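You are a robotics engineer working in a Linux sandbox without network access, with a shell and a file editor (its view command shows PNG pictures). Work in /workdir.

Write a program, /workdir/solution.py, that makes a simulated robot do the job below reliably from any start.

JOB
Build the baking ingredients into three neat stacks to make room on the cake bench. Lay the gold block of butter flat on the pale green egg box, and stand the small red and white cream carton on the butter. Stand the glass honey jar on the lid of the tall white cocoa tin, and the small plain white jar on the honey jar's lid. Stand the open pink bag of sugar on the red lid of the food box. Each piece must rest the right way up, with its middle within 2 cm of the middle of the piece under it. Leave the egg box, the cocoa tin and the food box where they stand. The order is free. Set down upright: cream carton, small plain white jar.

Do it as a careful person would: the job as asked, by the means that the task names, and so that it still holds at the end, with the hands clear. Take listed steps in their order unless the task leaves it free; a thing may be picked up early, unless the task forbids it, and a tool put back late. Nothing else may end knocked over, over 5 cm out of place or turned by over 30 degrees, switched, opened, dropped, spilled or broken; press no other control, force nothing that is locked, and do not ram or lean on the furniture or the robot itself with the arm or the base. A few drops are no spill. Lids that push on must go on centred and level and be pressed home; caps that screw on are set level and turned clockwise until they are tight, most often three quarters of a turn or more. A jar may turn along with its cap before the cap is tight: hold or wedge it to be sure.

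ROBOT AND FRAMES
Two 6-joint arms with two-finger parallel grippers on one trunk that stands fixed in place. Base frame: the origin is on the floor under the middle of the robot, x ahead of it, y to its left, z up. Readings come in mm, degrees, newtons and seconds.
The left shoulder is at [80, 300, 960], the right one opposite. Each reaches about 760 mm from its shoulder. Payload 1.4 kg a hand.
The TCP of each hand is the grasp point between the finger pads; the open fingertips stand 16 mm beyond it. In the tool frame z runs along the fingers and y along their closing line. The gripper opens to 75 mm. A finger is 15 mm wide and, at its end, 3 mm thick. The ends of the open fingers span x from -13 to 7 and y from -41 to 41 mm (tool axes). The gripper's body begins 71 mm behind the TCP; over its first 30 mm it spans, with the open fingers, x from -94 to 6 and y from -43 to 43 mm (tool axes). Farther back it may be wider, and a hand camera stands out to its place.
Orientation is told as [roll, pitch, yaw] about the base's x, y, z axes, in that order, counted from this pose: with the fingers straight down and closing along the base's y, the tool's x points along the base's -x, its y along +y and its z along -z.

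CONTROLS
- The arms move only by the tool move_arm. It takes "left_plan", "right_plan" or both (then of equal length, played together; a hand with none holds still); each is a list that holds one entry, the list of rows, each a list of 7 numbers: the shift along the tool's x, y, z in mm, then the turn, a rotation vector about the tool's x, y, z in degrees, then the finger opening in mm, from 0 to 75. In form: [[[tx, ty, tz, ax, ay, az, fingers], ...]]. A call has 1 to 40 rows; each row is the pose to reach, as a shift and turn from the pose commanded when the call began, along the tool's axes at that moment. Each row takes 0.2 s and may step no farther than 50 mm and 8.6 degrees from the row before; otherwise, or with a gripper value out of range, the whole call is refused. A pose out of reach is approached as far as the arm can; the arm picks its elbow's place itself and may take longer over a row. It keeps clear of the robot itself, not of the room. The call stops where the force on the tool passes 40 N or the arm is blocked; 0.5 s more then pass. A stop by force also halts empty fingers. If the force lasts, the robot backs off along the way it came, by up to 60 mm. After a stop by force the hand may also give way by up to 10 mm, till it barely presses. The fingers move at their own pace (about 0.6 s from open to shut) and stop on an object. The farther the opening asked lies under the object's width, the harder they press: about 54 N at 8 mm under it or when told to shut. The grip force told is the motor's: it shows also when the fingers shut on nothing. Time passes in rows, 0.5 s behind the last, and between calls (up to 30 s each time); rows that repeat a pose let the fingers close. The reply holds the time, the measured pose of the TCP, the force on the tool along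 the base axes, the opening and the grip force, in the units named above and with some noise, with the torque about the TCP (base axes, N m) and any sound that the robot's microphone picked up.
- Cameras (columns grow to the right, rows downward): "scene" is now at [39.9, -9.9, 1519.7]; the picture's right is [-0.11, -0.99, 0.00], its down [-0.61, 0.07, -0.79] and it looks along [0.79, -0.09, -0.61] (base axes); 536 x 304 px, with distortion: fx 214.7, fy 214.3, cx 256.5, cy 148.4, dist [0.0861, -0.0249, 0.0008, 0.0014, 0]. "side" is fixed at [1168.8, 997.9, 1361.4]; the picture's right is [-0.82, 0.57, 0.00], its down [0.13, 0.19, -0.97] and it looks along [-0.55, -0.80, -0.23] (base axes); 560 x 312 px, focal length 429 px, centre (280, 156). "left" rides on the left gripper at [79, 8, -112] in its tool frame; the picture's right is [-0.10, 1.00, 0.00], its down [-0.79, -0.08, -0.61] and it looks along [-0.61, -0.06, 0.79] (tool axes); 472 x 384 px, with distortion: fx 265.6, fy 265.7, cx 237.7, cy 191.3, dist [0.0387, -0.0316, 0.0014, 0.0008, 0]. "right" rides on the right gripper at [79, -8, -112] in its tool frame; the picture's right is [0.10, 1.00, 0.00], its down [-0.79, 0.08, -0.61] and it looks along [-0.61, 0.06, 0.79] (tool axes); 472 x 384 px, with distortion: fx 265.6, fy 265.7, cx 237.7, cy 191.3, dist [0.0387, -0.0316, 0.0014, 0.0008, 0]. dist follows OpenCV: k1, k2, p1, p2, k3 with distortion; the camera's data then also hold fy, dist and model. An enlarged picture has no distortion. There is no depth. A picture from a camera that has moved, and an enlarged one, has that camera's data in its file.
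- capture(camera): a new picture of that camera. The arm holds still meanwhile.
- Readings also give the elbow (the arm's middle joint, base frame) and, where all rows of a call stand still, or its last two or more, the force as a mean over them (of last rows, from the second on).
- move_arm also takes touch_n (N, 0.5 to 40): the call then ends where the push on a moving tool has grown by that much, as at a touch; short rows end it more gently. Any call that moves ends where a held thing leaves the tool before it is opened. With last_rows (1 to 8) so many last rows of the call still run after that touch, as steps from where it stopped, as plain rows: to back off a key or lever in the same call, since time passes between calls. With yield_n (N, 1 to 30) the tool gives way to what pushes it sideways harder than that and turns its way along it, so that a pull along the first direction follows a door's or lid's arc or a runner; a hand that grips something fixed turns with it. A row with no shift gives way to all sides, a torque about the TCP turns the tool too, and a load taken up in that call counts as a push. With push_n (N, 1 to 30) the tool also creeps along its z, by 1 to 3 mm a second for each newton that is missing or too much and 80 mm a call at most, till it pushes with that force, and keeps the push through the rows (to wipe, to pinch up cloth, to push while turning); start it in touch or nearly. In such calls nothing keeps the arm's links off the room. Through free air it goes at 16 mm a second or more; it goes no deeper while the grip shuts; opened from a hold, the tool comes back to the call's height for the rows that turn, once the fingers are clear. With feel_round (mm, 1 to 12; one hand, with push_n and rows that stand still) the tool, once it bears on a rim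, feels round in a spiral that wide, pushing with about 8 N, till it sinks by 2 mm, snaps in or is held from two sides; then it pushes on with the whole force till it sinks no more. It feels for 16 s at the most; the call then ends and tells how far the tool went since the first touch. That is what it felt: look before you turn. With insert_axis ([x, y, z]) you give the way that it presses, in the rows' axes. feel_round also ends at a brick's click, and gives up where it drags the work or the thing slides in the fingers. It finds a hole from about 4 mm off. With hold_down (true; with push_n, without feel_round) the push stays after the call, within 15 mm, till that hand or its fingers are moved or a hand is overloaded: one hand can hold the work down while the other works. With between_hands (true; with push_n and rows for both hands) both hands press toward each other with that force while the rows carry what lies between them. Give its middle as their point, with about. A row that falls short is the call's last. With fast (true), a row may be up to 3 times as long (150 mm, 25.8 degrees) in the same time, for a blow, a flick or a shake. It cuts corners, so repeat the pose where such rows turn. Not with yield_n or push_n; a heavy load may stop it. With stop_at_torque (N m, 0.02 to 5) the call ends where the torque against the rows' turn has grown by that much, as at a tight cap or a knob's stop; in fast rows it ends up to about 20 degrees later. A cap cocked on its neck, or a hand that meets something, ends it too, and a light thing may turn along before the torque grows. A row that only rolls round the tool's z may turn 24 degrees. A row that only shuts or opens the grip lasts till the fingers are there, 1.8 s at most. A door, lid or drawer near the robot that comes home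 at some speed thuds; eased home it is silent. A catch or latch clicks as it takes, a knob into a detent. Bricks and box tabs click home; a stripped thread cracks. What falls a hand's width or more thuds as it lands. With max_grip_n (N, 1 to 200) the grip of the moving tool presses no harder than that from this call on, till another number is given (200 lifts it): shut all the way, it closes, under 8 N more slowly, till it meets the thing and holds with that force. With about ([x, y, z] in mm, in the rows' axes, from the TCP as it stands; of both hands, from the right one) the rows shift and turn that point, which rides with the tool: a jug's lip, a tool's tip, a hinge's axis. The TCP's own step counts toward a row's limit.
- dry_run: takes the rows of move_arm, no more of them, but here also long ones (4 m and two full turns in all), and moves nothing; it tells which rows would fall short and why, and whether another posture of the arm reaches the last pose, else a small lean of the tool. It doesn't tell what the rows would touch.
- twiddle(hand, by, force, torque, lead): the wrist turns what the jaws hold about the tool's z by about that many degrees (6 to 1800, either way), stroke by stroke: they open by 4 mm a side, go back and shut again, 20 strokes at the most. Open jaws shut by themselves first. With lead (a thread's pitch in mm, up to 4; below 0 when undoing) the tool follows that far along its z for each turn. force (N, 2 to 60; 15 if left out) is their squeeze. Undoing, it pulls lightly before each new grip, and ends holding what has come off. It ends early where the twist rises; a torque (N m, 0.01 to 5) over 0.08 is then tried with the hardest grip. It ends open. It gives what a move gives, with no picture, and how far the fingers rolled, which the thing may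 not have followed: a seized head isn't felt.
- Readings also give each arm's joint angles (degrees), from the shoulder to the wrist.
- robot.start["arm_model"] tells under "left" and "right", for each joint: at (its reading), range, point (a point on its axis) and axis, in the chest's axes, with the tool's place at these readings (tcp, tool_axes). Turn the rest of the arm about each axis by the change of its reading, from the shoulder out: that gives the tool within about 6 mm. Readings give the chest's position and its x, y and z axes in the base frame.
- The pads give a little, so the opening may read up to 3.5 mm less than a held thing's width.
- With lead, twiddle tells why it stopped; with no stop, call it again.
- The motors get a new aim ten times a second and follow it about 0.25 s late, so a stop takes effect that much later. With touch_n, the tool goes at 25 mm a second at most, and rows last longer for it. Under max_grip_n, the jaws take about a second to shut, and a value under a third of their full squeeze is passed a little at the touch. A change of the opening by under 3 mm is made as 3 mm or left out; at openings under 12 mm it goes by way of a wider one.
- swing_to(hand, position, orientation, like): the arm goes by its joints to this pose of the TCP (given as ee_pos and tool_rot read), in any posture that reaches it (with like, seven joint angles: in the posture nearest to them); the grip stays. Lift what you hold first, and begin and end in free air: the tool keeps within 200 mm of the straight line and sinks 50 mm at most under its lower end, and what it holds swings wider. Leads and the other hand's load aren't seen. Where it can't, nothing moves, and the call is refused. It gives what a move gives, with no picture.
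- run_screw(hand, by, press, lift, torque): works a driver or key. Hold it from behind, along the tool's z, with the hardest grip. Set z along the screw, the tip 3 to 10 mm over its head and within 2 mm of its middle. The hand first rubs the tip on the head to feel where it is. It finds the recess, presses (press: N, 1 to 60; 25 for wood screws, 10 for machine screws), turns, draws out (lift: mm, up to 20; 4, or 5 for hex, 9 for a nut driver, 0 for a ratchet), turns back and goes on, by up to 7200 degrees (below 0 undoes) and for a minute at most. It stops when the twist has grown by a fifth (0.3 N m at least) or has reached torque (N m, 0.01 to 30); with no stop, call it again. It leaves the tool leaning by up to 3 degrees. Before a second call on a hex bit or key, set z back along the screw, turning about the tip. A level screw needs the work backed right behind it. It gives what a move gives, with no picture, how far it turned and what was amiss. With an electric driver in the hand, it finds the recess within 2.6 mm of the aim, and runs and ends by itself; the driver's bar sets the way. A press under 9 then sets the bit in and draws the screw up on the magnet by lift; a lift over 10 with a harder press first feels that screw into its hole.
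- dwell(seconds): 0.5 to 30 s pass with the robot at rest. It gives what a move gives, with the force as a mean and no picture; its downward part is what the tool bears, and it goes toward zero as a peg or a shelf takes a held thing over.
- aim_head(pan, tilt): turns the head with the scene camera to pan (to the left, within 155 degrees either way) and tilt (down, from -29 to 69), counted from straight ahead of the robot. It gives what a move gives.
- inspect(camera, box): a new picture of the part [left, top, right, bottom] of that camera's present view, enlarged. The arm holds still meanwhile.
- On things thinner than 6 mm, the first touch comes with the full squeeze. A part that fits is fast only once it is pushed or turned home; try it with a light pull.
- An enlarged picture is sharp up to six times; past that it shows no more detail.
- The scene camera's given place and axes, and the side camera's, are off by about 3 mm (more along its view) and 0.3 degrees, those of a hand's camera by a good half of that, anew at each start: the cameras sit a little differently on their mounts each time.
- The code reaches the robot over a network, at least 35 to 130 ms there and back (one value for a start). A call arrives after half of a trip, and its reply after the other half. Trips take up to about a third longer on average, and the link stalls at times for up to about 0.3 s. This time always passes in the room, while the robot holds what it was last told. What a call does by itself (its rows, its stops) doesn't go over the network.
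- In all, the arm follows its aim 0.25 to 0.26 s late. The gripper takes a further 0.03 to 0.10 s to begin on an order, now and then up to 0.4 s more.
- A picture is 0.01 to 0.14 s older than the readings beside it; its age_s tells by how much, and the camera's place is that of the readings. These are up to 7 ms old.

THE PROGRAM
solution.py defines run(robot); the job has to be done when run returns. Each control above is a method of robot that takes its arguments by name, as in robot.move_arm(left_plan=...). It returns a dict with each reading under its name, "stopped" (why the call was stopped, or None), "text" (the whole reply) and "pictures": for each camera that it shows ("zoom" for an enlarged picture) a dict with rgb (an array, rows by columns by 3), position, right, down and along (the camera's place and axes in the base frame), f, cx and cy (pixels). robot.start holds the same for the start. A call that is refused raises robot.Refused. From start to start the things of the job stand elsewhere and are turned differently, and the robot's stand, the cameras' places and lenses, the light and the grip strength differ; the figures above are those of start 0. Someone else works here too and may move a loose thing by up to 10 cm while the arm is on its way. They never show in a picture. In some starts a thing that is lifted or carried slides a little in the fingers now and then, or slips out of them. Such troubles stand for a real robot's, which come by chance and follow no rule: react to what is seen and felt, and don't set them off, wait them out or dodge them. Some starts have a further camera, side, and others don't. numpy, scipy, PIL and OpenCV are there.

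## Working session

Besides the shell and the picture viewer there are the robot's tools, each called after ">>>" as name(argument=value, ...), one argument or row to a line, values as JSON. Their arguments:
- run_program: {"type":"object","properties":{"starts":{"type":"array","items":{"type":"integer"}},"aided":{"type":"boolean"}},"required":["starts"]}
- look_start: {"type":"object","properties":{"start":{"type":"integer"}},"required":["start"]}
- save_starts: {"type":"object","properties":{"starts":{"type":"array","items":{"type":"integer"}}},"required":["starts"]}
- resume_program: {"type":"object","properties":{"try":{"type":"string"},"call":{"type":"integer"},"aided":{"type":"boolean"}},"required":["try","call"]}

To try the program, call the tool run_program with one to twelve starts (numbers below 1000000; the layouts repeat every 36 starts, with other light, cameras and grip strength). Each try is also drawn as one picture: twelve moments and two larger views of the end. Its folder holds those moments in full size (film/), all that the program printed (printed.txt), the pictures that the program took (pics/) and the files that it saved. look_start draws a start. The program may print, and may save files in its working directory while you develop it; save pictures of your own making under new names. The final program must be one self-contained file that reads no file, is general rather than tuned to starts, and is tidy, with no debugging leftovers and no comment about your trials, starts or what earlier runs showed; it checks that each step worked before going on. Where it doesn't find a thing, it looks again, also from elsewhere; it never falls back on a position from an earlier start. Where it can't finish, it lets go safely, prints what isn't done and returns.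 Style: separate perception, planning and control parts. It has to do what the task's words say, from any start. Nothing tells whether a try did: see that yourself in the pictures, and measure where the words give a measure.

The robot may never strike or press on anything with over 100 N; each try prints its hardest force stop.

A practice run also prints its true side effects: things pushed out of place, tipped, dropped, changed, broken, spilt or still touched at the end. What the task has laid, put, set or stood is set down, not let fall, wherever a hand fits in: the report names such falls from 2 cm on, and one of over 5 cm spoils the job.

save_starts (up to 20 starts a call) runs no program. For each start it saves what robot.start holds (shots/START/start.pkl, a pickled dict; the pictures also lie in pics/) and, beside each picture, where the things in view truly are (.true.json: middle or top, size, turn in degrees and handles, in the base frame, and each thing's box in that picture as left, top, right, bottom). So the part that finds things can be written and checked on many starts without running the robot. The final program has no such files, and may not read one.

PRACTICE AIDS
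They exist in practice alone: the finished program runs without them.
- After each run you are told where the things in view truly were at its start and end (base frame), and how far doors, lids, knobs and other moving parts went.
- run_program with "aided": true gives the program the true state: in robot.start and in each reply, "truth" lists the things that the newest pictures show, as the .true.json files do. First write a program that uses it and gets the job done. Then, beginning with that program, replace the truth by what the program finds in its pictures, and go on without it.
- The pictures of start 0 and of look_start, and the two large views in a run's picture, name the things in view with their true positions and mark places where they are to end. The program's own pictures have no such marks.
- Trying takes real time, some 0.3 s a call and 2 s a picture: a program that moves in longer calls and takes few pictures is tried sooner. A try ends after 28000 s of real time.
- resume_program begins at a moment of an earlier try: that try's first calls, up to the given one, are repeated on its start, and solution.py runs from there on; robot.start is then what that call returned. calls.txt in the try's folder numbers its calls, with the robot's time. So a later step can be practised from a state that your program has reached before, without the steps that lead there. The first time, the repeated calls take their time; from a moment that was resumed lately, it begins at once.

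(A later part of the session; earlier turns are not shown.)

>>> run_program(
  starts=[0,1,2,3,4,5],
  aided=true,
)

```text
start 0: the program ran to its end; ended at 202 s after 97 calls; force stops 0; side effects: none; picture: runs/019_start0/film.png
truly, at the start (base frame, mm): butter pack middle [515.0, 21.0, 930.0], turned 0.0 degrees; egg box middle [551.0, 128.0, 945.0], turned 0.0 degrees; light cream carton middle [563.0, 272.0, 976.0], turned 133.0 degrees; honey jar middle [541.0, -211.0, 958.0], turned -40.0 degrees; lid middle [677.0, -300.0, 1030.0], turned 132.0 degrees; small jar middle [580.0, -330.0, 943.0], turned -90.0 degrees; lid middle [541.0, -211.0, 1002.0], turned -40.0 degrees; bag of sugar middle [526.0, -85.0, 979.0], turned 0.0 degrees; lid middle [710.0, -90.0, 969.0], turned -90.0 degrees; jar lid middle [580.0, -330.0, 973.0], turned -90.0 degrees; cocoa tin middle [677.0, -300.0, 973.0], turned 132.0 degrees; lid middle [563.0, 272.0, 1041.0], turned 133.0 degrees; top tool unit drawer middle [712.0, -335.0, 780.0], slid to 0.0 (shut 0.0, open 475.0); food box middle [710.0, -90.0, 940.0], turned -90.0 degrees; second tool unit drawer middle [712.0, -335.0, 636.0], slid to 0.0 (shut 0.0, open 475.0); left tin cupboard door middle [514.0, 414.0, 511.0], turned to 0.0 degrees (shut 0.0, open 108.0)
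truly, at the end (base frame, mm): butter pack middle [550.0, 130.0, 1000.0], turned -18.0 degrees; egg box middle [551.0, 128.0, 945.0], turned 0.0 degrees; light cream carton middle [551.0, 131.0, 1086.0], turned 162.0 degrees; honey jar middle [678.0, -302.0, 1087.0], turned -52.0 degrees; lid middle [677.0, -300.0, 1030.0], turned 132.0 degrees; small jar middle [678.0, -302.0, 1172.0], turned -83.0 degrees; lid middle [678.0, -303.0, 1132.0], turned -52.0 degrees; bag of sugar middle [709.0, -93.0, 1047.0], turned 18.0 degrees; lid middle [710.0, -90.0, 969.0], turned -90.0 degrees
truly, parts that move: top tool unit drawer slides from 0 (shut) to 475 (open) mm: 0 at the start, 0 to 0 on the way, 0 at the end; second tool unit drawer slides from 0 (shut) to 475 (open) mm: 0 at the start, 0 to 0 on the way, 0 at the end; left tin cupboard door turns from 0 (shut) to 108 (open) degrees: 0 at the start, 0 to 0 on the way, 0 at the end; turntable plate turns from 0 (shut) to 360 (open) degrees: 0 at the start, 0 to 0 on the way, 0 at the end
/workdir/dev/spy.py:46: RuntimeWarning: divide by zero encountered in divide
  s=h._sag(h.joints);return f' W{((h.kinematics.inverse(h.command)[0]-h.joints-h.bias)/s*h.load.kind.weight)[1:4]}'

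start 1: the program ran to its end; ended at 210 s after 102 calls; force stops 0; side effects: none; picture: runs/019_start1/film.png
truly, at the start (base frame, mm): butter pack middle [494.0, 47.0, 930.0], turned 0.0 degrees; egg box middle [538.0, 161.0, 945.0], turned -176.0 degrees; light cream carton middle [452.0, 273.0, 976.0], turned -109.0 degrees; honey jar middle [424.0, -159.0, 958.0], turned -133.0 degrees; lid middle [573.0, -355.0, 1030.0], turned 156.0 degrees; small jar middle [480.0, -280.0, 943.0], turned -90.0 degrees; lid middle [424.0, -159.0, 1002.0], turned -133.0 degrees; bag of sugar middle [442.0, -57.0, 979.0], turned 0.0 degrees; lid middle [610.0, -40.0, 969.0], turned -90.0 degrees; jar lid middle [480.0, -280.0, 973.0], turned -90.0 degrees; lid middle [452.0, 273.0, 1041.0], turned -109.0 degrees; cocoa tin middle [573.0, -355.0, 973.0], turned 156.0 degrees; top tool unit drawer middle [612.0, -285.0, 780.0], slid to 0.0 (shut 0.0, open 475.0); second tool unit drawer middle [612.0, -285.0, 636.0], slid to 0.0 (shut 0.0, open 475.0); left tin cupboard door middle [414.0, 464.0, 511.0], turned to 0.0 degrees (shut 0.0, open 108.0); food box middle [610.0, -40.0, 940.0], turned -90.0 degrees
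truly, at the end (base frame, mm): butter pack middle [538.0, 156.0, 1000.0], turned 47.0 degrees; egg box middle [538.0, 161.0, 945.0], turned -176.0 degrees; light cream carton middle [537.0, 157.0, 1086.0], turned -109.0 degrees; honey jar middle [575.0, -355.0, 1087.0], turned -164.0 degrees; lid middle [573.0, -355.0, 1030.0], turned 156.0 degrees; small jar middle [573.0, -353.0, 1172.0], turned -102.0 degrees; lid middle [575.0, -355.0, 1132.0], turned -164.0 degrees; bag of sugar middle [610.0, -42.0, 1047.0], turned 24.0 degrees; lid middle [610.0, -40.0, 969.0], turned -90.0 degrees
truly, parts that move: top tool unit drawer slides from 0 (shut) to 475 (open) mm: 0 at the start, 0 to 0 on the way, 0 at the end; second tool unit drawer slides from 0 (shut) to 475 (open) mm: 0 at the start, 0 to 0 on the way, 0 at the end; left tin cupboard door turns from 0 (shut) to 108 (open) degrees: 0 at the start, 0 to 0 on the way, 0 at the end; turntable plate turns from 0 (shut) to 360 (open) degrees: 0 at the start, 0 to 0 on the way, 0 at the end
/workdir/dev/spy.py:46: RuntimeWarning: divide by zero encountered in divide
  s=h._sag(h.joints);return f' W{((h.kinematics.inverse(h.command)[0]-h.joints-h.bias)/s*h.load.kind.weight)[1:4]}'

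start 2: the program ran to its end; ended at 217 s after 107 calls; force stops 0; side effects: none; picture: runs/019_start2/film.png
truly, at the start (base frame, mm): butter pack middle [494.0, 49.0, 930.0], turned 0.0 degrees; egg box middle [630.0, 174.0, 945.0], turned -82.0 degrees; light cream carton middle [465.0, 150.0, 976.0], turned -44.0 degrees; honey jar middle [454.0, -152.0, 958.0], turned -96.0 degrees; lid middle [615.0, -240.0, 1030.0], turned 173.0 degrees; small jar middle [530.0, -330.0, 943.0], turned -90.0 degrees; lid middle [454.0, -152.0, 1002.0], turned -96.0 degrees; bag of sugar middle [551.0, -85.0, 979.0], turned 0.0 degrees; lid middle [660.0, -90.0, 969.0], turned -90.0 degrees; jar lid middle [530.0, -330.0, 973.0], turned -90.0 degrees; lid middle [465.0, 150.0, 1041.0], turned -44.0 degrees; cocoa tin middle [615.0, -240.0, 973.0], turned 173.0 degrees; top tool unit drawer middle [662.0, -335.0, 780.0], slid to 0.0 (shut 0.0, open 475.0); food box middle [660.0, -90.0, 940.0], turned -90.0 degrees; left tin cupboard door middle [464.0, 414.0, 511.0], turned to 0.0 degrees (shut 0.0, open 108.0); second tool unit drawer middle [662.0, -335.0, 636.0], slid to 0.0 (shut 0.0, open 475.0)
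truly, at the end (base frame, mm): butter pack middle [627.0, 177.0, 1000.0], turned -36.0 degrees; egg box middle [630.0, 174.0, 945.0], turned -82.0 degrees; light cream carton middle [628.0, 175.0, 1086.0], turned -11.0 degrees; honey jar middle [614.0, -241.0, 1087.0], turned -107.0 degrees; lid middle [615.0, -240.0, 1030.0], turned 173.0 degrees; small jar middle [612.0, -241.0, 1172.0], turned -76.0 degrees; lid middle [614.0, -241.0, 1132.0], turned -107.0 degrees; bag of sugar middle [663.0, -92.0, 1047.0], turned 18.0 degrees; lid middle [660.0, -90.0, 969.0], turned -90.0 degrees
truly, parts that move: top tool unit drawer slides from 0 (shut) to 475 (open) mm: 0 at the start, 0 to 0 on the way, 0 at the end; left tin cupboard door turns from 0 (shut) to 108 (open) degrees: 0 at the start, 0 to 0 on the way, 0 at the end; second tool unit drawer slides from 0 (shut) to 475 (open) mm: 0 at the start, 0 to 0 on the way, 0 at the end; turntable plate turns from 0 (shut) to 360 (open) degrees: 0 at the start, 0 to 0 on the way, 0 at the end; right tin cupboard door turns from 0 (shut) to 108 (open) degrees: 0 at the start, 0 to 0 on the way, 0 at the end
/workdir/dev/spy.py:46: RuntimeWarning: divide by zero encountered in divide
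  s=h._sag(h.joints);return f' W{((h.kinematics.inverse(h.command)[0]-h.joints-h.bias)/s*h.load.kind.weight)[1:4]}'

start 3: the program ran to its end; ended at 219 s after 105 calls; force stops 0; side effects: none; picture: runs/019_start3/film.png
truly, at the start (base frame, mm): butter pack middle [472.0, 62.0, 930.0], turned 0.0 degrees; egg box middle [585.0, 187.0, 945.0], turned -91.0 degrees; light cream carton middle [477.0, 161.0, 976.0], turned -39.0 degrees; honey jar middle [492.0, -154.0, 958.0], turned -124.0 degrees; lid middle [614.0, -197.0, 1030.0], turned -178.0 degrees; small jar middle [530.0, -280.0, 943.0], turned -90.0 degrees; lid middle [492.0, -154.0, 1002.0], turned -124.0 degrees; bag of sugar middle [479.0, -25.0, 979.0], turned 0.0 degrees; lid middle [660.0, -40.0, 969.0], turned -90.0 degrees; jar lid middle [530.0, -280.0, 973.0], turned -90.0 degrees; lid middle [477.0, 161.0, 1041.0], turned -39.0 degrees; cocoa tin middle [614.0, -197.0, 973.0], turned -178.0 degrees; top tool unit drawer middle [662.0, -285.0, 780.0], slid to 0.0 (shut 0.0, open 475.0); second tool unit drawer middle [662.0, -285.0, 636.0], slid to 0.0 (shut 0.0, open 475.0); right tin cupboard door middle [464.0, 166.0, 511.0], turned to 0.0 degrees (shut 0.0, open 108.0); food box middle [660.0, -40.0, 940.0], turned -90.0 degrees
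truly, at the end (base frame, mm): butter pack middle [585.0, 186.0, 1000.0], turned -60.0 degrees; egg box middle [585.0, 187.0, 945.0], turned -91.0 degrees; light cream carton middle [588.0, 188.0, 1086.0], turned -12.0 degrees; honey jar middle [615.0, -196.0, 1087.0], turned -129.0 degrees; lid middle [614.0, -197.0, 1030.0], turned -178.0 degrees; small jar middle [612.0, -196.0, 1172.0], turned -78.0 degrees; lid middle [615.0, -196.0, 1132.0], turned -129.0 degrees; bag of sugar middle [660.0, -45.0, 1047.0], turned 24.0 degrees; lid middle [660.0, -40.0, 969.0], turned -90.0 degrees
truly, parts that move: top tool unit drawer slides from 0 (shut) to 475 (open) mm: 0 at the start, 0 to 0 on the way, 0 at the end; second tool unit drawer slides from 0 (shut) to 475 (open) mm: 0 at the start, 0 to 0 on the way, 0 at the end; right tin cupboard door turns from 0 (shut) to 108 (open) degrees: 0 at the start, 0 to 0 on the way, 0 at the end; turntable plate turns from 0 (shut) to 360 (open) degrees: 0 at the start, 0 to 0 on the way, 0 at the end
/workdir/dev/spy.py:46: RuntimeWarning: divide by zero encountered in divide
  s=h._sag(h.joints);return f' W{((h.kinematics.inverse(h.command)[0]-h.joints-h.bias)/s*h.load.kind.weight)[1:4]}'

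start 4: the program ran to its end; ended at 224 s after 111 calls; force stops 0; side effects: none; picture: runs/019_start4/film.png
truly, at the start (base frame, mm): butter pack middle [414.0, 31.0, 930.0], turned 0.0 degrees; egg box middle [593.0, 184.0, 945.0], turned 88.0 degrees; light cream carton middle [469.0, 164.0, 976.0], turned 1.0 degrees; honey jar middle [472.0, -175.0, 958.0], turned 88.0 degrees; lid middle [574.0, -221.0, 1030.0], turned -166.0 degrees; small jar middle [480.0, -280.0, 943.0], turned -90.0 degrees; lid middle [472.0, -175.0, 1002.0], turned 88.0 degrees; bag of sugar middle [494.0, -73.0, 979.0], turned 0.0 degrees; lid middle [610.0, -40.0, 969.0], turned -90.0 degrees; jar lid middle [480.0, -280.0, 973.0], turned -90.0 degrees; lid middle [469.0, 164.0, 1041.0], turned 1.0 degrees; cocoa tin middle [574.0, -221.0, 973.0], turned -166.0 degrees; top tool unit drawer middle [612.0, -285.0, 780.0], slid to 0.0 (shut 0.0, open 475.0); second tool unit drawer middle [612.0, -285.0, 636.0], slid to 0.0 (shut 0.0, open 475.0); food box middle [610.0, -40.0, 940.0], turned -90.0 degrees; right tin cupboard door middle [414.0, 166.0, 511.0], turned to 0.0 degrees (shut 0.0, open 108.0)
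truly, at the end (base frame, mm): butter pack middle [592.0, 186.0, 1000.0], turned -12.0 degrees; egg box middle [593.0, 184.0, 945.0], turned 88.0 degrees; light cream carton middle [592.0, 187.0, 1086.0], turned -6.0 degrees; honey jar middle [582.0, -219.0, 1087.0], turned 87.0 degrees; lid middle [574.0, -221.0, 1030.0], turned -166.0 degrees; small jar middle [580.0, -219.0, 1172.0], turned -84.0 degrees; lid middle [582.0, -219.0, 1132.0], turned 87.0 degrees; bag of sugar middle [609.0, -43.0, 1047.0], turned 24.0 degrees; lid middle [610.0, -40.0, 969.0], turned -90.0 degrees
truly, parts that move: top tool unit drawer slides from 0 (shut) to 475 (open) mm: 0 at the start, 0 to 0 on the way, 0 at the end; second tool unit drawer slides from 0 (shut) to 475 (open) mm: 0 at the start, 0 to 0 on the way, 0 at the end; right tin cupboard door turns from 0 (shut) to 108 (open) degrees: 0 at the start, 0 to 0 on the way, 0 at the end; turntable plate turns from 0 (shut) to 360 (open) degrees: 0 at the start, -0.2 to 0 on the way, -0.2 at the end
/workdir/dev/spy.py:46: RuntimeWarning: divide by zero encountered in divide
  s=h._sag(h.joints);return f' W{((h.kinematics.inverse(h.command)[0]-h.joints-h.bias)/s*h.load.kind.weight)[1:4]}'

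start 5: the program ran to its end; ended at 248 s after 125 calls; force stops 0; side effects: none; picture: runs/019_start5/film.png
truly, at the start (base frame, mm): butter pack middle [505.0, 24.0, 930.0], turned 0.0 degrees; egg box middle [635.0, 135.0, 945.0], turned -81.0 degrees; light cream carton middle [518.0, 219.0, 976.0], turned 123.0 degrees; honey jar middle [534.0, -218.0, 958.0], turned 8.0 degrees; lid middle [652.0, -257.0, 1030.0], turned 19.0 degrees; small jar middle [530.0, -330.0, 943.0], turned -90.0 degrees; lid middle [534.0, -218.0, 1002.0], turned 8.0 degrees; bag of sugar middle [527.0, -98.0, 979.0], turned 0.0 degrees; lid middle [660.0, -90.0, 969.0], turned -90.0 degrees; jar lid middle [530.0, -330.0, 973.0], turned -90.0 degrees; lid middle [518.0, 219.0, 1041.0], turned 123.0 degrees; cocoa tin middle [652.0, -257.0, 973.0], turned 19.0 degrees; top tool unit drawer middle [662.0, -335.0, 780.0], slid to 0.0 (shut 0.0, open 475.0); food box middle [660.0, -90.0, 940.0], turned -90.0 degrees; left tin cupboard door middle [464.0, 414.0, 511.0], turned to 0.0 degrees (shut 0.0, open 108.0); second tool unit drawer middle [662.0, -335.0, 636.0], slid to 0.0 (shut 0.0, open 475.0)
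truly, at the end (base frame, mm): butter pack middle [633.0, 134.0, 1000.0], turned 24.0 degrees; egg box middle [635.0, 135.0, 945.0], turned -81.0 degrees; light cream carton middle [632.0, 135.0, 1086.0], turned 72.0 degrees; honey jar middle [653.0, -258.0, 1087.0], turned 8.0 degrees; lid middle [652.0, -257.0, 1030.0], turned 19.0 degrees; small jar middle [652.0, -259.0, 1172.0], turned -78.0 degrees; lid middle [653.0, -258.0, 1132.0], turned 8.0 degrees; bag of sugar middle [660.0, -90.0, 1047.0], turned 18.0 degrees; lid middle [660.0, -90.0, 969.0], turned -90.0 degrees
truly, parts that move: top tool unit drawer slides from 0 (shut) to 475 (open) mm: 0 at the start, 0 to 0 on the way, 0 at the end; left tin cupboard door turns from 0 (shut) to 108 (open) degrees: 0 at the start, 0 to 0 on the way, 0 at the end; second tool unit drawer slides from 0 (shut) to 475 (open) mm: 0 at the start, 0 to 0 on the way, 0 at the end; turntable plate turns from 0 (shut) to 360 (open) degrees: 0 at the start, 0 to 0 on the way, 0 at the end
/workdir/dev/spy.py:46: RuntimeWarning: divide by zero encountered in divide
  s=h._sag(h.joints);return f' W{((h.kinematics.inverse(h.command)[0]-h.joints-h.bias)/s*h.load.kind.weight)[1:4]}'
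```

```bash
cd /workdir; for s in 0 1 2 3 4 5; do echo "== $s"; grep -E "MOVE|CHECK|Trouble|!| B " runs/019_start$s/log.txt | sed -E 's/ dq\[[^]]*\]//; s/ +/ /g; s/ f\[[^]]*\]//; s/at\[[^]]*\]//' | cut -c1-130; done | grep -v "^ CHECK.*tilt 0 open [0-9.]*$" | head -120
```

```text
== 0
[ 10.7 #5] MOVE honey jar:right grip[50. 0. 75.] pick[ 541. -211. 960. 12.] place[ 677. -300. 1088.5 0. ] cost 0.0
 CHECK honey jar truth-believed [ 1.1 -1.4 -3.1] tilt 1 open 68.6
[ 47.8 #20] MOVE bag of sugar:right grip[75. 0. 85.] pick[526. -85. 985. 0.] place[ 710. -90. 1053. 18.] cost 0.9
[ 87.4 #35] MOVE butter:left grip[26. 20. 80.] pick[495. 21. 936. 0.] place[ 532. 134.2 1006. -18. ] cost 11.1
[ 106.2 #43] go 2 10.0 l  err[ 0.6 -1.3 3.6 -0.4 -0.4 -0.3] gap 33 B open 61.8 W[4.8 4.5 2.3]
 CHECK butter truth-believed [0.6 3.5 0. ] tilt 1 open 61.8
[ 110.3 #46] go 3 24.0 l  err[-0.4 -0.4 0.5 -0.2 -0.2 -0.1] gap 32 B open 61.8 W[3.7 0.7 3.4]
 CHECK butter truth-believed [-1.4 1.5 -1.1] tilt 1 open 61.8
[ 126.4 #57] MOVE cream carton:left grip[75. 0. 65.] pick[563. 272. 985. -47.] place[ 550. 130. 1094.5 -18. ] cost 2.4
[ 144.9 #63] go 2 10.0 l  err[-3. -0.1 -5.1 -0.2 1.3 0.4] gap 33 B open 55.2 W[6.2 4.8 2.7]
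 CHECK cream carton truth-believed [-1.2 -0.1 -3.1] tilt 1 open 55.2
[ 149.4 #66] go 3 24.0 l  err[ 0.6 0.4 1.4 -0.2 -0.3 0.1] gap 39 B open 55.2 W[6.2 0.8 4.4]
 CHECK cream carton truth-believed [-0.3 0.3 -6.1] tilt 1 open 55.2
 CHECK cream carton truth-believed [ 0.4 0.5 -3.4] tilt 1 open 55.2
[ 164.9 #77] MOVE small jar:right grip[35. 0. 80.] pick[ 580. -330. 945. -6.] place[ 678. -302. 1172. 0.] cost 3.4
[ 180.4 #83] go 2 10.0 r  err[-0.9 0.4 -4.1 -0.2 0.6 0.2] gap 19 B open 55.7 W[2.7 2.4 0.5]
 CHECK small jar truth-believed [-0.9 0.4 -2.1] tilt 1 open 55.7
[ 185.8 #86] go 3 24.0 r  err[ 0.2 -0.5 -3.6 0. 0.5 -0. ] gap 6 B open 55.7 W[-0.9 1.8 0.6]
 CHECK small jar truth-believed [ 0.8 -0.5 -3.8] tilt 1 open 55.7
[ 202.4 #97] MOVE None
== 1
[ 10.8 #5] MOVE honey jar:right grip[50. 0. 60.] pick[ 424. -159. 960. 24.] place[ 573. -355. 1088.5 -6. ] cost 0.0
[ 30.9 #12] go 2 10.0 r  err[-1.8 -1. -4.8 -0.4 0.7 -0.1] gap 52 B open 68.6 W[7.6 7.4 4.9]
 CHECK honey jar truth-believed [-0.1 0.3 -2. ] tilt 1 open 68.6
[ 50.6 #23] MOVE bag of sugar:right grip[75. 0. 85.] pick[442. -57. 985. 0.] place[ 610. -40. 1053. 24.] cost 2.0
[ 88.4 #38] MOVE butter:right grip[26. 10. 75.] pick[484. 47. 936. 0.] place[ 531.3 153.6 1006. 48. ] cost 8.1
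[ 108.6 #46] go 2 10.0 r  err[-0.6 -0.5 -0.6 -0.4 0.2 -0. ] gap 33 B open 61.8 W[4.5 5.6 1.8]
[ 114.0 #49] go 3 24.0 r  err[-0.3 0. -3.7 -0.4 -0. 0. ] gap 29 B open 61.8 W[0.7 3.6 2.6]
 CHECK butter truth-believed [-0.3 -4. -5.5] tilt 1 open 61.8
[ 132.1 #60] MOVE cream carton:left grip[75. 0. 65.] pick[452. 273. 985. -19.] place[ 538. 156. 1094.5 -18. ] cost 0.4
[ 150.1 #67] go 2 10.0 l  err[1.3 0.5 1. 0.2 0.2 0.5] gap 34 B open 55.2 W[4.8 6.8 2.3]
[ 154.8 #70] go 3 24.0 l  err[-1.6 0.7 -7.3 0.6 1.4 0.1] gap 26 B open 55.2 W[1.3 2.2 3.7]
 CHECK cream carton truth-believed [-1.7 0.7 -5.8] tilt 1 open 55.2
 CHECK cream carton truth-believed [-1.3 0.7 -3.7] tilt 1 open 55.2
[ 171.3 #81] MOVE small jar:right grip[35. 0. 70.] pick[ 480. -280. 945. 6.] place[ 575. -355. 1172. -6.] cost 0.0
[ 189.1 #88] go 2 10.0 r  err[-3. -0.7 -6.2 -0.4 1. 0.1] gap 14 B open 55.6 W[2.6 1.6 0.5]
 CHECK small jar truth-believed [-1. 0.3 -3.2] tilt 1 open 55.6
[ 194.8 #91] go 3 24.0 r  err[ 0.5 0.2 -3.8 0.1 0.5 -0.1] gap 9 B open 55.6 W[-0.9 1.9 0.9]
 CHECK small jar truth-believed [-0.5 0.2 -4.8] tilt 1 open 55.6
 CHECK small jar truth-believed [-0.2 0.7 -4.3] tilt 1 open 55.6
[ 210.0 #102] MOVE None
== 2
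[ 10.8 #5] MOVE honey jar:right grip[50. 0. 60.] pick[ 454. -152. 960. 18.] place[ 615. -240. 1088.5 6. ] cost 0.0
 CHECK honey jar truth-believed [ 0.1 -0.6 -1.5] tilt 1 open 68.9
[ 53.0 #25] MOVE bag of sugar:right grip[75. 10. 75.] pick[541. -85. 985. 0.] place[ 650.5 -93.1 1053. 18. ] cost 1.3
 CHECK bag of sugar truth-believed [-0.3 -2.1 -0.8] tilt 1 open 59.6
[ 93.9 #42] MOVE butter:left grip[26. 20. 80.] pick[474. 49. 936. 0.] place[ 613.8 185.8 1006. -36. ] cost 5.1
[ 113.8 #51] go 2 10.0 l  err[ 0.9 -0.8 3.1 -0.1 -0.3 -0.1] gap 31 B open 62.0 W[4.9 5.2 1.9]
 CHECK butter truth-believed [-1.1 1.1 0.4] tilt 1 open 62.0
[ 120.9 #54] go 3 24.0 l  err[ 0.2 -0.6 0.5 -0.1 0.2 -0.3] gap 28 B open 62.0 W[0.5 5.2 3. ]
 CHECK butter truth-believed [-1.9 3.3 0.7] tilt 1 open 62.0
 CHECK butter truth-believed [-1.6 3.6 2.8] tilt 1 open 62.0
[ 138.3 #65] MOVE cream carton:left grip[75. 0. 65.] pick[465. 150. 985. -44.] place[ 627. 177. 1094.5 -12. ] cost 1.0
[ 156.1 #71] go 2 10.0 l  err[-3.3 1.1 -7.2 0.4 1.3 0.2] gap 32 B open 55.4 W[5.7 4.1 2.7]
 CHECK cream carton truth-believed [ 0.5 1.1 -3.2] tilt 1 open 55.4
[ 160.7 #74] go 2 24.0 l  err[-2.4 -3.6 -9.4 0.4 1.5 -0.5] gap 32 B open 55.4 W[1.4 4.1 3.1]
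 CHECK cream carton truth-believed [ 0.4 -1.6 -4.9] tilt 1 open 55.4
[ 177.2 #85] MOVE small jar:right grip[35. 0. 75.] pick[ 530. -330. 945. -6.] place[ 614. -241. 1172. 6.] cost 0.0
[ 195.0 #93] go 2 10.0 r  err[ 0.6 -0.5 -2.9 0.2 0.5 -0.3] gap 17 B open 55.4 W[1.5 3.7 0.3]
 CHECK small jar truth-believed [ 0.6 0.5 -1.9] tilt 1 open 55.4
[ 201.2 #96] go 3 24.0 r  err[ 1.4 1.6 -4.1 0.1 0.4 0. ] gap 12 B open 55.4 W[-1.4 2.3 1.7]
 CHECK small jar truth-believed [ 0.8 -0.1 -3. ] tilt 1 open 55.4
[ 217.0 #107] MOVE None
== 3
[ 10.9 #5] MOVE honey jar:right grip[50. 0. 60.] pick[ 492. -154. 960. 18.] place[ 614. -197. 1088.5 12. ] cost 0.0
 CHECK honey jar truth-believed [-0.2 0.2 -1.9] tilt 1 open 68.4
[ 49.5 #20] MOVE bag of sugar:right grip[75. 0. 85.] pick[479. -25. 985. 0.] place[ 660. -40. 1053. 24.] cost 1.8
[ 91.2 #37] MOVE butter:left grip[26. 10. 65.] pick[462. 62. 936. 0.] place[ 580. 195.7 1006. -60. ] cost 4.9
[ 111.7 #47] go 2 10.0 l  err[-0.1 -0.4 1.9 -0.4 -0.4 -0. ] gap 29 B open 61.8 W[5.5 3.7 2.7]
 CHECK butter truth-believed [0.9 4.6 0.2] tilt 1 open 61.8
[ 118.9 #50] go 3 24.0 l  err[ 1.2 -1.1 3. -0.1 -0.7 0.1] gap 24 B open 61.8 W[ 5.4 -0.5 5. ]
 CHECK butter truth-believed [0.3 0.9 0.3] tilt 2 open 61.8
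 CHECK butter truth-believed [-0.3 0.2 0.9] tilt 1 open 61.8
[ 137.5 #61] MOVE cream carton:left grip[75. 0. 65.] pick[477. 161. 985. -39.] place[ 585. 186. 1094.5 -12. ] cost 0.6
[ 158.5 #70] go 2 10.0 l  err[-0.5 0.3 -4.8 0.3 0.8 -0.1] gap 35 B open 55.2 W[4.7 5.8 2.7]
 CHECK cream carton truth-believed [-0.6 1.3 -3.8] tilt 1 open 55.2
[ 163.3 #73] go 3 24.0 l  err[-0.7 0.3 -5.1 0.2 0.7 0.2] gap 29 B open 55.0 W[1.4 4.2 3.1]
 CHECK cream carton truth-believed [ 1. 1.2 -9.3] tilt 2 open 55.0
[ 179.3 #84] MOVE small jar:right grip[35. 0. 75.] pick[ 530. -280. 945. 0.] place[ 615. -196. 1172. 12.] cost 0.0
[ 196.5 #91] go 2 10.0 r  err[-1.5 -0.7 -5.8 -0.1 1.2 -0.1] gap 16 B open 55.8 W[2.3 3. 0.2]
 CHECK small jar truth-believed [-0.5 1.3 -3.8] tilt 1 open 55.8
[ 202.2 #94] go 3 24.0 r  err[ 0.7 -0. -6. -0.2 0.8 0.4] gap 7 B open 55.8 W[-1.5 2.2 0.7]
 CHECK small jar truth-believed [-1.3 -0. -4. ] tilt 1 open 55.8
 CHECK small jar truth-believed [-0.5 0.9 -3.8] tilt 1 open 55.8
[ 218.6 #105] MOVE None
== 4
[ 10.9 #5] MOVE butter:left grip[26. 0. 50.] pick[414. 31. 936. 0.] place[ 593. 184. 1006. -12.] cost 3.5
[ 34.6 #15] go 2 10.0 l  err[ 0.5 -0.4 1.2 -0.2 -0.3 0. ] gap 24 B open 61.8 W[4.8 3.7 2.3]
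 CHECK butter truth-believed [-0.4 3.6 0.5] tilt 1 open 61.8
[ 41.7 #18] go 3 24.0 l  err[-0.9 -0.4 0.9 0.1 -0.1 -0. ] gap 28 B open 61.8 W[5. 0.4 3.3]
 CHECK butter truth-believed [-1.8 1.6 -2.8] tilt 4 open 61.8
 CHECK butter truth-believed [-1.4 0.5 -0.6] tilt 4 open 61.8
[ 57.9 #29] MOVE honey jar:right grip[50. 0. 65.] pick[ 472. -175. 960. 12.] place[ 574. -221. 1088.5 12. ] cost 0.1
 CHECK honey jar truth-believed [ 0.5 -0.6 -2.9] tilt 6 open 67.3
[ 96.9 #45] MOVE bag of sugar:right grip[75. 10. 75.] pick[484. -73. 985. 0.] place[ 600.9 -44.1 1053. 24. ] cost 1.7
[ 140.1 #65] MOVE cream carton:left grip[75. 0. 65.] pick[469. 164. 985. 1.] place[ 592. 186. 1094.5 -6. ] cost 0.4
[ 162.6 #77] go 2 10.0 l  err[-1.9 1.6 -6.2 0.9 1.4 0.1] gap 35 B open 55.5 W[4.6 5.5 2.2]
 CHECK cream carton truth-believed [-1.1 1.7 -3.2] tilt 2 open 55.5
[ 167.4 #80] go 3 24.0 l  err[ 0. -0. -4.9 0.2 0.4 0.3] gap 40 B open 55.5 W[5.7 0.1 4.3]
 CHECK cream carton truth-believed [-1. 1. -5.4] tilt 1 open 55.5
 CHECK cream carton truth-believed [-0.6 0.7 -2.1] tilt 1 open 55.5
[ 183.8 #91] MOVE small jar:right grip[35. 0. 70.] pick[ 480. -280. 945. 6.] place[ 582. -219. 1172. 12.] cost 0.0
[ 200.5 #97] go 2 10.0 r  err[-0.6 -1.3 -3.4 -0.2 0.8 -0.4] gap 15 B open 55.5 W[2.2 3.4 0. ]
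[ 206.8 #100] go 3 24.0 r  err[ 0.8 0.1 -5. -0.1 0.9 -0.3] gap 10 B open 55.5 W[-2. 3.8 1. ]
 CHECK small jar truth-believed [-1.8 0.2 -5.5] tilt 1 open 55.5
[ 223.8 #111] MOVE None
== 5
[ 10.7 #5] MOVE bag of sugar:right grip[75. 10. 75.] pick[517. -98. 985. 0.] place[ 650.5 -93.1 1053. 18. ] cost 1.3
[ 48.6 #20] MOVE butter:left grip[26. 0. 70.] pick[505. 24. 936. 0.] place[ 635. 135. 1006. 24.] cost 3.4
 ! stopped stopped in row 10 (left hand): the held thing left the tool; the commanded pose is now the measured one
Trouble: the left arm stopped: stopped in row 10 (left hand): the held thing left the tool; the commanded pose is now the measured
[ 87.4 #39] MOVE butter:left grip[26. 0. 70.] pick[504. 28. 936. -1.] place[ 635. 135. 1006. 24.] cost 3.3
[ 108.1 #47] go 2 10.0 l  err[-2.4 0.8 -3.1 0.3 0.6 -0.3] gap 32 B open 61.8 W[5.3 3.6 2.1]
[ 112.8 #50] go 3 24.0 l  err[ 1.4 -1.5 2.9 0.1 -0.7 0. ] gap 29 B open 61.8 W[4.5 0.6 3.7]
 CHECK butter truth-believed [-2.5 0.5 -3.9] tilt 1 open 61.8
[ 128.1 #61] MOVE cream carton:left grip[75. 0. 70.] pick[518. 219. 985. 33.] place[ 633. 134. 1094.5 -18. ] cost 2.5
[ 146.0 #68] go 2 10.0 l  err[-1. 0.1 -3.6 -0. 0.6 -0.1] gap 31 B open 55.2 W[5.6 5.7 2.4]
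[ 151.3 #71] go 3 24.0 l  err[ 0.2 -0.3 -7. 0.3 0.9 -0.2] gap 32 B open 55.2 W[1.1 5.1 3. ]
 CHECK cream carton truth-believed [-1.3 1.4 -1.8] tilt 1 open 55.2
```

```bash
cd /workdir; for s in 0 1 2 3 4 5; do echo "== $s"; grep -E "CHECK" runs/019_start$s/log.txt | sed -E 's/ +/ /g; s/truth-believed//; s/CHECK//' | paste - - - | cut -c1-200; done
```

```text
== 0
  honey jar  [ 1.1 -1.4 -3.1] tilt 1 open 68.6	  bag of sugar  [-0.7 -2.8 0.1] tilt 0 open 59.4	  butter  [0.6 3.5 0. ] tilt 1 open 61.8
  butter  [-1.4 1.5 -1.1] tilt 1 open 61.8	  butter  [-1.2 2.3 1.3] tilt 0 open 61.8	  cream carton  [-1.2 -0.1 -3.1] tilt 1 open 55.2
  cream carton  [-0.3 0.3 -6.1] tilt 1 open 55.2	  cream carton  [ 0.4 0.5 -3.4] tilt 1 open 55.2	  small jar  [-0.9 0.4 -2.1] tilt 1 open 55.7
  small jar  [ 1.2 -0.5 -3.6] tilt 0 open 55.7	  small jar  [ 0.8 -0.5 -3.8] tilt 1 open 55.7	
== 1
  honey jar  [ 0.1 -1. -2.8] tilt 0 open 68.6	  honey jar  [-0.1 0.3 -2. ] tilt 1 open 68.6	  bag of sugar  [-1.7 -2.6 -2.3] tilt 0 open 59.5
  butter  [-0.6 -2.5 -2.4] tilt 0 open 61.8	  butter  [-0.3 -4. -5.5] tilt 1 open 61.8	  butter  [-0. -4.3 -2.8] tilt 0 open 61.8
  cream carton  [-1.8 1.5 -4. ] tilt 0 open 55.2	  cream carton  [-1.7 0.7 -5.8] tilt 1 open 55.2	  cream carton  [-1.3 0.7 -3.7] tilt 1 open 55.2
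  small jar  [-1. 0.3 -3.2] tilt 1 open 55.6	  small jar  [-0.5 0.2 -4.8] tilt 1 open 55.6	  small jar  [-0.2 0.7 -4.3] tilt 1 open 55.6
== 2
  honey jar  [ 0.1 -0.6 -1.5] tilt 1 open 68.9	  bag of sugar  [-0.3 -2.1 -0.8] tilt 1 open 59.6	  butter  [-1.1 1.1 0.4] tilt 1 open 62.0
  butter  [-1.9 3.3 0.7] tilt 1 open 62.0	  butter  [-1.6 3.6 2.8] tilt 1 open 62.0	  cream carton  [ 0.5 1.1 -3.2] tilt 1 open 55.4
  cream carton  [ 0.4 -1.6 -4.9] tilt 1 open 55.4	  cream carton  [ 0.4 1.1 -2.6] tilt 0 open 55.4	  small jar  [ 0.6 0.5 -1.9] tilt 1 open 55.4
  small jar  [ 0.4 0.6 -4.1] tilt 0 open 55.4	  small jar  [ 0.8 -0.1 -3. ] tilt 1 open 55.4	
== 3
  honey jar  [-0.2 0.2 -1.9] tilt 1 open 68.4	  bag of sugar  [-1.1 -2.8 1.1] tilt 0 open 59.6	  butter  [0.9 4.6 0.2] tilt 1 open 61.8
  butter  [0.3 0.9 0.3] tilt 2 open 61.8	  butter  [-0.3 0.2 0.9] tilt 1 open 61.8	  cream carton  [-0.6 1.3 -3.8] tilt 1 open 55.2
  cream carton  [ 1.2 1.3 -11.6] tilt 0 open 55.0	  cream carton  [ 1. 1.2 -9.3] tilt 2 open 55.0	  small jar  [-0.5 1.3 -3.8] tilt 1 open 55.8
  small jar  [-1.3 -0. -4. ] tilt 1 open 55.8	  small jar  [-0.5 0.9 -3.8] tilt 1 open 55.8	
== 4
  butter  [-0.4 3.6 0.5] tilt 1 open 61.8	  butter  [-1.8 1.6 -2.8] tilt 4 open 61.8	  butter  [-1.4 0.5 -0.6] tilt 4 open 61.8
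  honey jar  [ 0.5 -0.6 -2.9] tilt 6 open 67.3	  bag of sugar  [-1.1 -2. 0.6] tilt 0 open 59.6	  cream carton  [-1.1 1.7 -3.2] tilt 2 open 55.5
  cream carton  [-1. 1. -5.4] tilt 1 open 55.5	  cream carton  [-0.6 0.7 -2.1] tilt 1 open 55.5	  small jar  [-1.6 -0.3 -4.4] tilt 0 open 55.5
  small jar  [-1.2 0.1 -6. ] tilt 0 open 55.5	  small jar  [-1.8 0.2 -5.5] tilt 1 open 55.5	
== 5
  bag of sugar  [ 0. -0.3 -0. ] tilt 0 open 59.4	  butter  [-2.5 3.8 -2.9] tilt 0 open 61.8	  butter  [-2.5 0.5 -3.9] tilt 1 open 61.8
  butter  [-2.5 0. -2.1] tilt 0 open 61.8	  cream carton  [-1.1 1.1 -1.6] tilt 0 open 55.2	  cream carton  [-1.9 1.7 -4.5] tilt 0 open 55.2
  cream carton  [-1.3 1.4 -1.8] tilt 1 open 55.2	  honey jar  [ 0.5 0.4 -2.6] tilt 0 open 69.6	  small jar  [-1.2 0.6 -2.6] tilt 0 open 55.5
  small jar  [ 0.1 1. -4.3] tilt 0 open 55.5	  small jar  [ 0.2 -0.1 -3.8] tilt 1 open 55.5	
```

```bash
cd /workdir; grep -n -A22 "MOVE butter" runs/019_start5/log.txt | head -30 | sed -E 's/ +/ /g' | cut -c1-220; grep -A16 "MOVE honey" runs/019_start4/log.txt | sed -E 's/ +/ /g' | cut -c1-220; sed -n 26,36p runs/019_start5/calls.txt | cut -c1-200
```

```text
19:[ 48.6 #20] MOVE butter:left grip[26. 0. 70.] pick[505. 24. 936. 0.] place[ 635. 135. 1006. 24.] cost 3.4
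20-[ 56.6 #21] go 2 42.0 l at[432.3 25.6 964.7] err[-2.5 -1.6 -1.4 0.6 0.2 -0.3] dq[-0.1 0.4 -0.5 0.2 -0.3 0.1] gap 2 open 75.0 f[-2.2 1.1 -0.2] 
21-[ 57.6 #22] go 1 10.0 l at[429.8 23.8 964. ] err[ 0.1 0.2 -0.7 -0.2 0.2 0.2] dq[ 0.2 0.2 -0.3 1. 0.3 0. ] gap 3 open 75.0 f[-1.8 2.5 0.4] 
22-[ 57.6 #22] settled 0.7 F [2.3 4.6 4.8 4.4 3.3 1.3] b [ 1.8 -0.2 0.3 4.5 0.6 -0.2]
23-[ 59.2 #24] go 1 10.0 l at[446.5 23.3 955. ] err[ 2.1 0.7 1.5 -0.2 -0.4 -0.1] dq[-0.2 0.4 -0.3 -0.7 -0.4 -0.4] gap 3 open 75.0 f[-3.8 1.9 1.4] 
24-[ 60.2 #25] go 1 10.0 l at[447.9 22.5 956.7] err[ 0.7 1.5 -0.2 0.1 -0. 0.1] dq[-0.3 -0.2 0.5 -0.7 -0.4 -0.5] gap 2 open 75.0 f[ 0.3 -1.8 1.1] 
25-[ 61.2 #26] go 1 10.0 l at[448.2 24.3 955.1] err[ 0.4 -0.3 1.4 -0.2 0.1 0.2] dq[-0.2 -0.2 0. 0.1 -0. -0. ] gap 2 open 75.0 f[ 0.8 -1.3 0.7] 
26-[ 62.2 #27] go 1 10.0 l at[447.3 25.5 953.6] err[ 1.3 -1.5 2.9 -0.5 -0.3 0.1] dq[-0.1 -0.2 -0.7 0.9 0.1 0.3] gap 4 open 75.0 f[-1.9 1.5 -1.4] 
27-[ 63.1 #28] go 1 10.0 l at[448.6 23.5 956.6] err[-0. 0.5 -0.1 -0.1 -0.1 0.1] dq[-0. -0.2 -0.4 0.2 0. 0.3] gap 4 open 75.0 f[-1.2 1.4 -0.1] 
28-[ 63.1 #28] settled 0.5 F [4.5 4.5 3.9 5.1 4.5 2.9] b [ 0.3 -0.4 -1.2 4. -0.2 0.4]
29-[ 65.9 #29] go 1 10.0 l at[503.5 24.9 936.2] err[ 1.5 -0.9 -0.2 -0.3 -0.3 -0.2] dq[-0.3 0.6 -0.5 -0.8 -0.7 -0.3] gap 4 open 75.0 f[-4. 2. 0.8] 
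30-[ 66.9 #30] go 1 10.0 l at[505.1 22.9 936.4] err[-0.1 1.1 -0.4 0.1 0.2 0. ] dq[-0.3 0.5 -0.1 -0.3 -0.7 -0.1] gap 3 open 75.0 f[-2.2 0.9 1. ] 
31-[ 66.9 #30] settled 1.2 F [5.1 5.2 3.9 7. 6.1 3.2] b [-0.2 0. -1.3 2.8 -1.3 0.1]
32- truth butter: [505.0, 24.0, 930.0] -> [505.0, 26.0, 930.0] foot 910.0 yaw 0.0 tilt 0
33-[ 69.7 #31] fingers (0.0,) {'max_grip_n': 30} l at[505.7 22. 936.3] err[-0.7 2. -0.3 0.4 0.2 0.5] dq[-0.1 0.5 -0.2 0. -0.1 -0. ] gap 3 open 61.8 f[-0.6 1.7 0.1] 30.1
34- truth butter: [505.0, 26.0, 930.0] -> [504.0, 28.0, 930.0] foot 910.0 yaw -1.0 tilt 0
35- ! stopped stopped in row 10 (left hand): the held thing left the tool; the commanded pose is now the measured one
36-Trouble: the left arm stopped: stopped in row 10 (left hand): the held thing left the tool; the commanded pose is now the measured one.
37-[ 75.2 #34] go 1 10.0 l at[510.1 23.5 985.1] err[ 0.5 -1.5 0.6 -0.1 -0.2 0.1] dq[-0.2 0.7 -0.7 0.8 -0.4 -0.2] gap 4 open 0.0 f[-3.8 2.7 0.1] 
38-[ 77.0 #35] fingers (75.0,) {} l at[510.1 23.4 984.4] err[ 0.4 -1.4 1.3 -0.3 -0.5 0.1] dq[-0.2 0.6 -0.4 0.3 -0.4 -0.2] gap 3 open 74.4 f[-3.4 2.6 0. ] 0.1
39-[ 80.3 #36] go 1 10.0 l at[ 434.9 21.5 1011.1] err[ 0.5 0.5 2. -0.4 -0.5 0.1] dq[ 0.3 -0.8 0.6 0.2 0.6 0.2] gap 4 open 74.4 f[ 3. -2.7 0.5] 
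40-[ 87.4 #38] go 1 42.0 l at[ 130.4 520. 1029.5] err[-0.4 -0. 0.5 0.6 0.4 -0.1] dq[-0. 0.2 -0.3 0.1 -0. -0.1] gap 1 open 74.4 f[-0.8 -1.3 -0.3] 
41:[ 87.4 #39] MOVE butter:left grip[26. 0. 70.] pick[504. 28. 936. -1.] place[ 635. 135. 1006. 24.] cost 3.3
42-[ 96.4 #40] go 2 42.0 l at[429.7 33.1 963.2] err[-0.9 -3.8 0.2 0. -0.2 -0.2] dq[ 0. 0.6 -0.7 -0.5 -0.1 0.1] gap 5 open 74.4 f[-2.1 2.7 -0.4] 
43-[ 97.3 #41] go 1 10.0 l at[429.2 29.6 964.3] err[-0.4 -0.3 -1. 0.1 0.1 -0.1] dq[ 0.2 0.6 -0.6 -0.4 0.4 -0. ] gap 4 open 74.4 f[-2. 3. 0.] 
44-[ 97.3 #41] settled 1.1 F [1.6 6.7 5.7 3.1 2.9 1.9] b [ 2.3 -0.6 -0.4 -1. 1.8 -0. ]
45-[ 99.0 #43] go 1 10.0 l at[444.9 27. 956.8] err[ 2.7 2. -0.3 -0.1 0.1 0.1] dq[-0.3 0.7 -0.7 -0.5 -0.4 -0.2] gap 5 open 74.4 f[-3.8 2.3 0.5] 
46-[ 99.9 #44] go 1 10.0 l at[448. 28.3 957.3] err[-0.4 0.7 -0.7 0.1 0.2 0.2] dq[-0.1 0.5 -0.5 -0. -0.2 0.1] gap 3 open 74.4 f[-1.5 1.3 1.5] 
47-[ 99.9 #44] settled 1.1 F [3.9 7.3 6.3 1.6 4.2 1.8] b [ 0.8 -0.2 -0.8 -0. 0.9 0.2]
48-[ 102.7 #45] go 1 10.0 l at[503.6 28.1 935.7] err[ 0.4 -0.1 0.3 -0.2 0.2 -0.1] dq[-0.3 0.6 -0.8 0.2 -0.6 0. ] gap 4 open 74.4 f[-4.7 2.8 1.1] 
[ 57.9 #29] MOVE honey jar:right grip[50. 0. 65.] pick[ 472. -175. 960. 12.] place[ 574. -221. 1088.5 12. ] cost 0.1
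[ 66.7 #30] go 2 42.0 r at[ 400.1 -190.1 992.5] err[ 0.9 0. 1.3 0.1 -0.2 -0.4] dq[ 0.5 0.4 0.3 -0.2 0.1 -0.4] gap 5 open 75.1 f[-1. -1.2 1.8] 
[ 66.7 #30] settled 1.6 F [4.5 3.9 4.6 4.4 1.7 3.8] b [ 1.4 -0.8 -0.5 2.1 1.9 0.1]
[ 68.6 #32] go 1 10.0 r at[ 418. -187.2 984.4] err[ 0.8 0.9 1. 0.1 -0.5 0.3] dq[-0.1 0.3 -0.3 -0.9 -0.2 -0.4] gap 5 open 75.1 f[-4.1 0.5 -0.2] 
[ 69.7 #33] go 1 10.0 r at[ 419.5 -186.7 986.4] err[-0.7 0.4 -1.1 -0. 0.2 0.2] dq[ 0.1 -0. 0.4 -0.6 -0.2 -0.4] gap 2 open 75.1 f[ 0.6 -0.2 1. ] 
[ 69.7 #33] settled 1.3 F [4.4 3.9 4.1 7. 3.1 4. ] b [ 1.5 -0.7 0.2 0.3 0.9 -0.2]
[ 72.3 #34] go 1 10.0 r at[ 471. -176.4 959.7] err[ 1. 1.4 0.3 -0.1 -0. 0.2] dq[ 0. 0.5 -0.7 -0.6 -0.2 -0.5] gap 6 open 75.1 f[-3. -1.5 0.8] 
[ 73.3 #35] go 1 10.0 r at[ 471.5 -175.2 959.3] err[ 0.5 0.2 0.7 0.2 0. -0.1] dq[ 0.3 0.5 -0.8 0.4 0. -0.2] gap 4 open 75.1 f[-2.1 -1.3 -0.3] 
[ 73.3 #35] settled 0.9 F [3.6 5.2 6.4 6.9 3.3 3.6] b [ 1.8 0.1 -1.3 0.6 0.7 0. ]
[ 75.7 #36] fingers (0.0,) {'max_grip_n': 50} r at[ 471.9 -174.7 959.9] err[ 0.1 -0.3 0.1 0.2 0.1 -0.2] dq[ 0.3 0.5 -0.7 0.3 0.1 -0.2] gap 3 open 67.3 f[-3.7 -1.2 0.1] 51.9
 truth honey jar: [472.0, -175.0, 958.0] -> [577.0, -220.0, 1089.0] foot 1037.0 yaw 88.0 tilt 6
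[ 83.2 #37] go 7 10.0 r at[ 576.5 -219.4 1092.9] err[-2.5 -1.6 -7.4 -0.2 1.5 -0.3] dq[-0.1 0.2 0.8 1.7 -0. -0.2] gap 15 open 67.3 f[3.8 0.6 4.1] 
 CHECK honey jar truth-believed [ 0.5 -0.6 -2.9] tilt 6 open 67.3
 truth honey jar: [577.0, -220.0, 1089.0] -> [577.0, -220.0, 1089.0] foot 1038.0 yaw 87.0 tilt 4
[ 84.5 #40] go 1 10.0 r at[ 577.2 -220.5 1092.8] err[-0.7 1.1 0.1 0. -0.2 0.3] dq[ 0.2 0.3 -0.3 0.3 0.1 0.2] gap 2 open 67.3 f[4.4 0.2 2.5] 
 truth honey jar: [577.0, -220.0, 1089.0] -> [582.0, -219.0, 1087.0] foot 1039.0 yaw 87.0 tilt 0
[ 86.9 #41] fingers (75.0,) {} r at[ 576.9 -220.5 1092.5] err[-0.4 1.1 0.4 0.1 -0.3 0.3] dq[ 0.4 0.3 -0.3 0.2 0.2 0.2] gap 3 open 75.1 f[ 0.5 -0.3 0.6] 0.1
26 61.2 s move_arm
27 62.2 s move_arm
28 63.1 s move_arm
29 65.9 s move_arm
30 66.9 s move_arm
31 69.7 s move_arm
32 73.5 s move_arm
33 74.2 s swing_to
34 75.2 s move_arm
35 77.0 s move_arm
36 80.3 s move_arm
```

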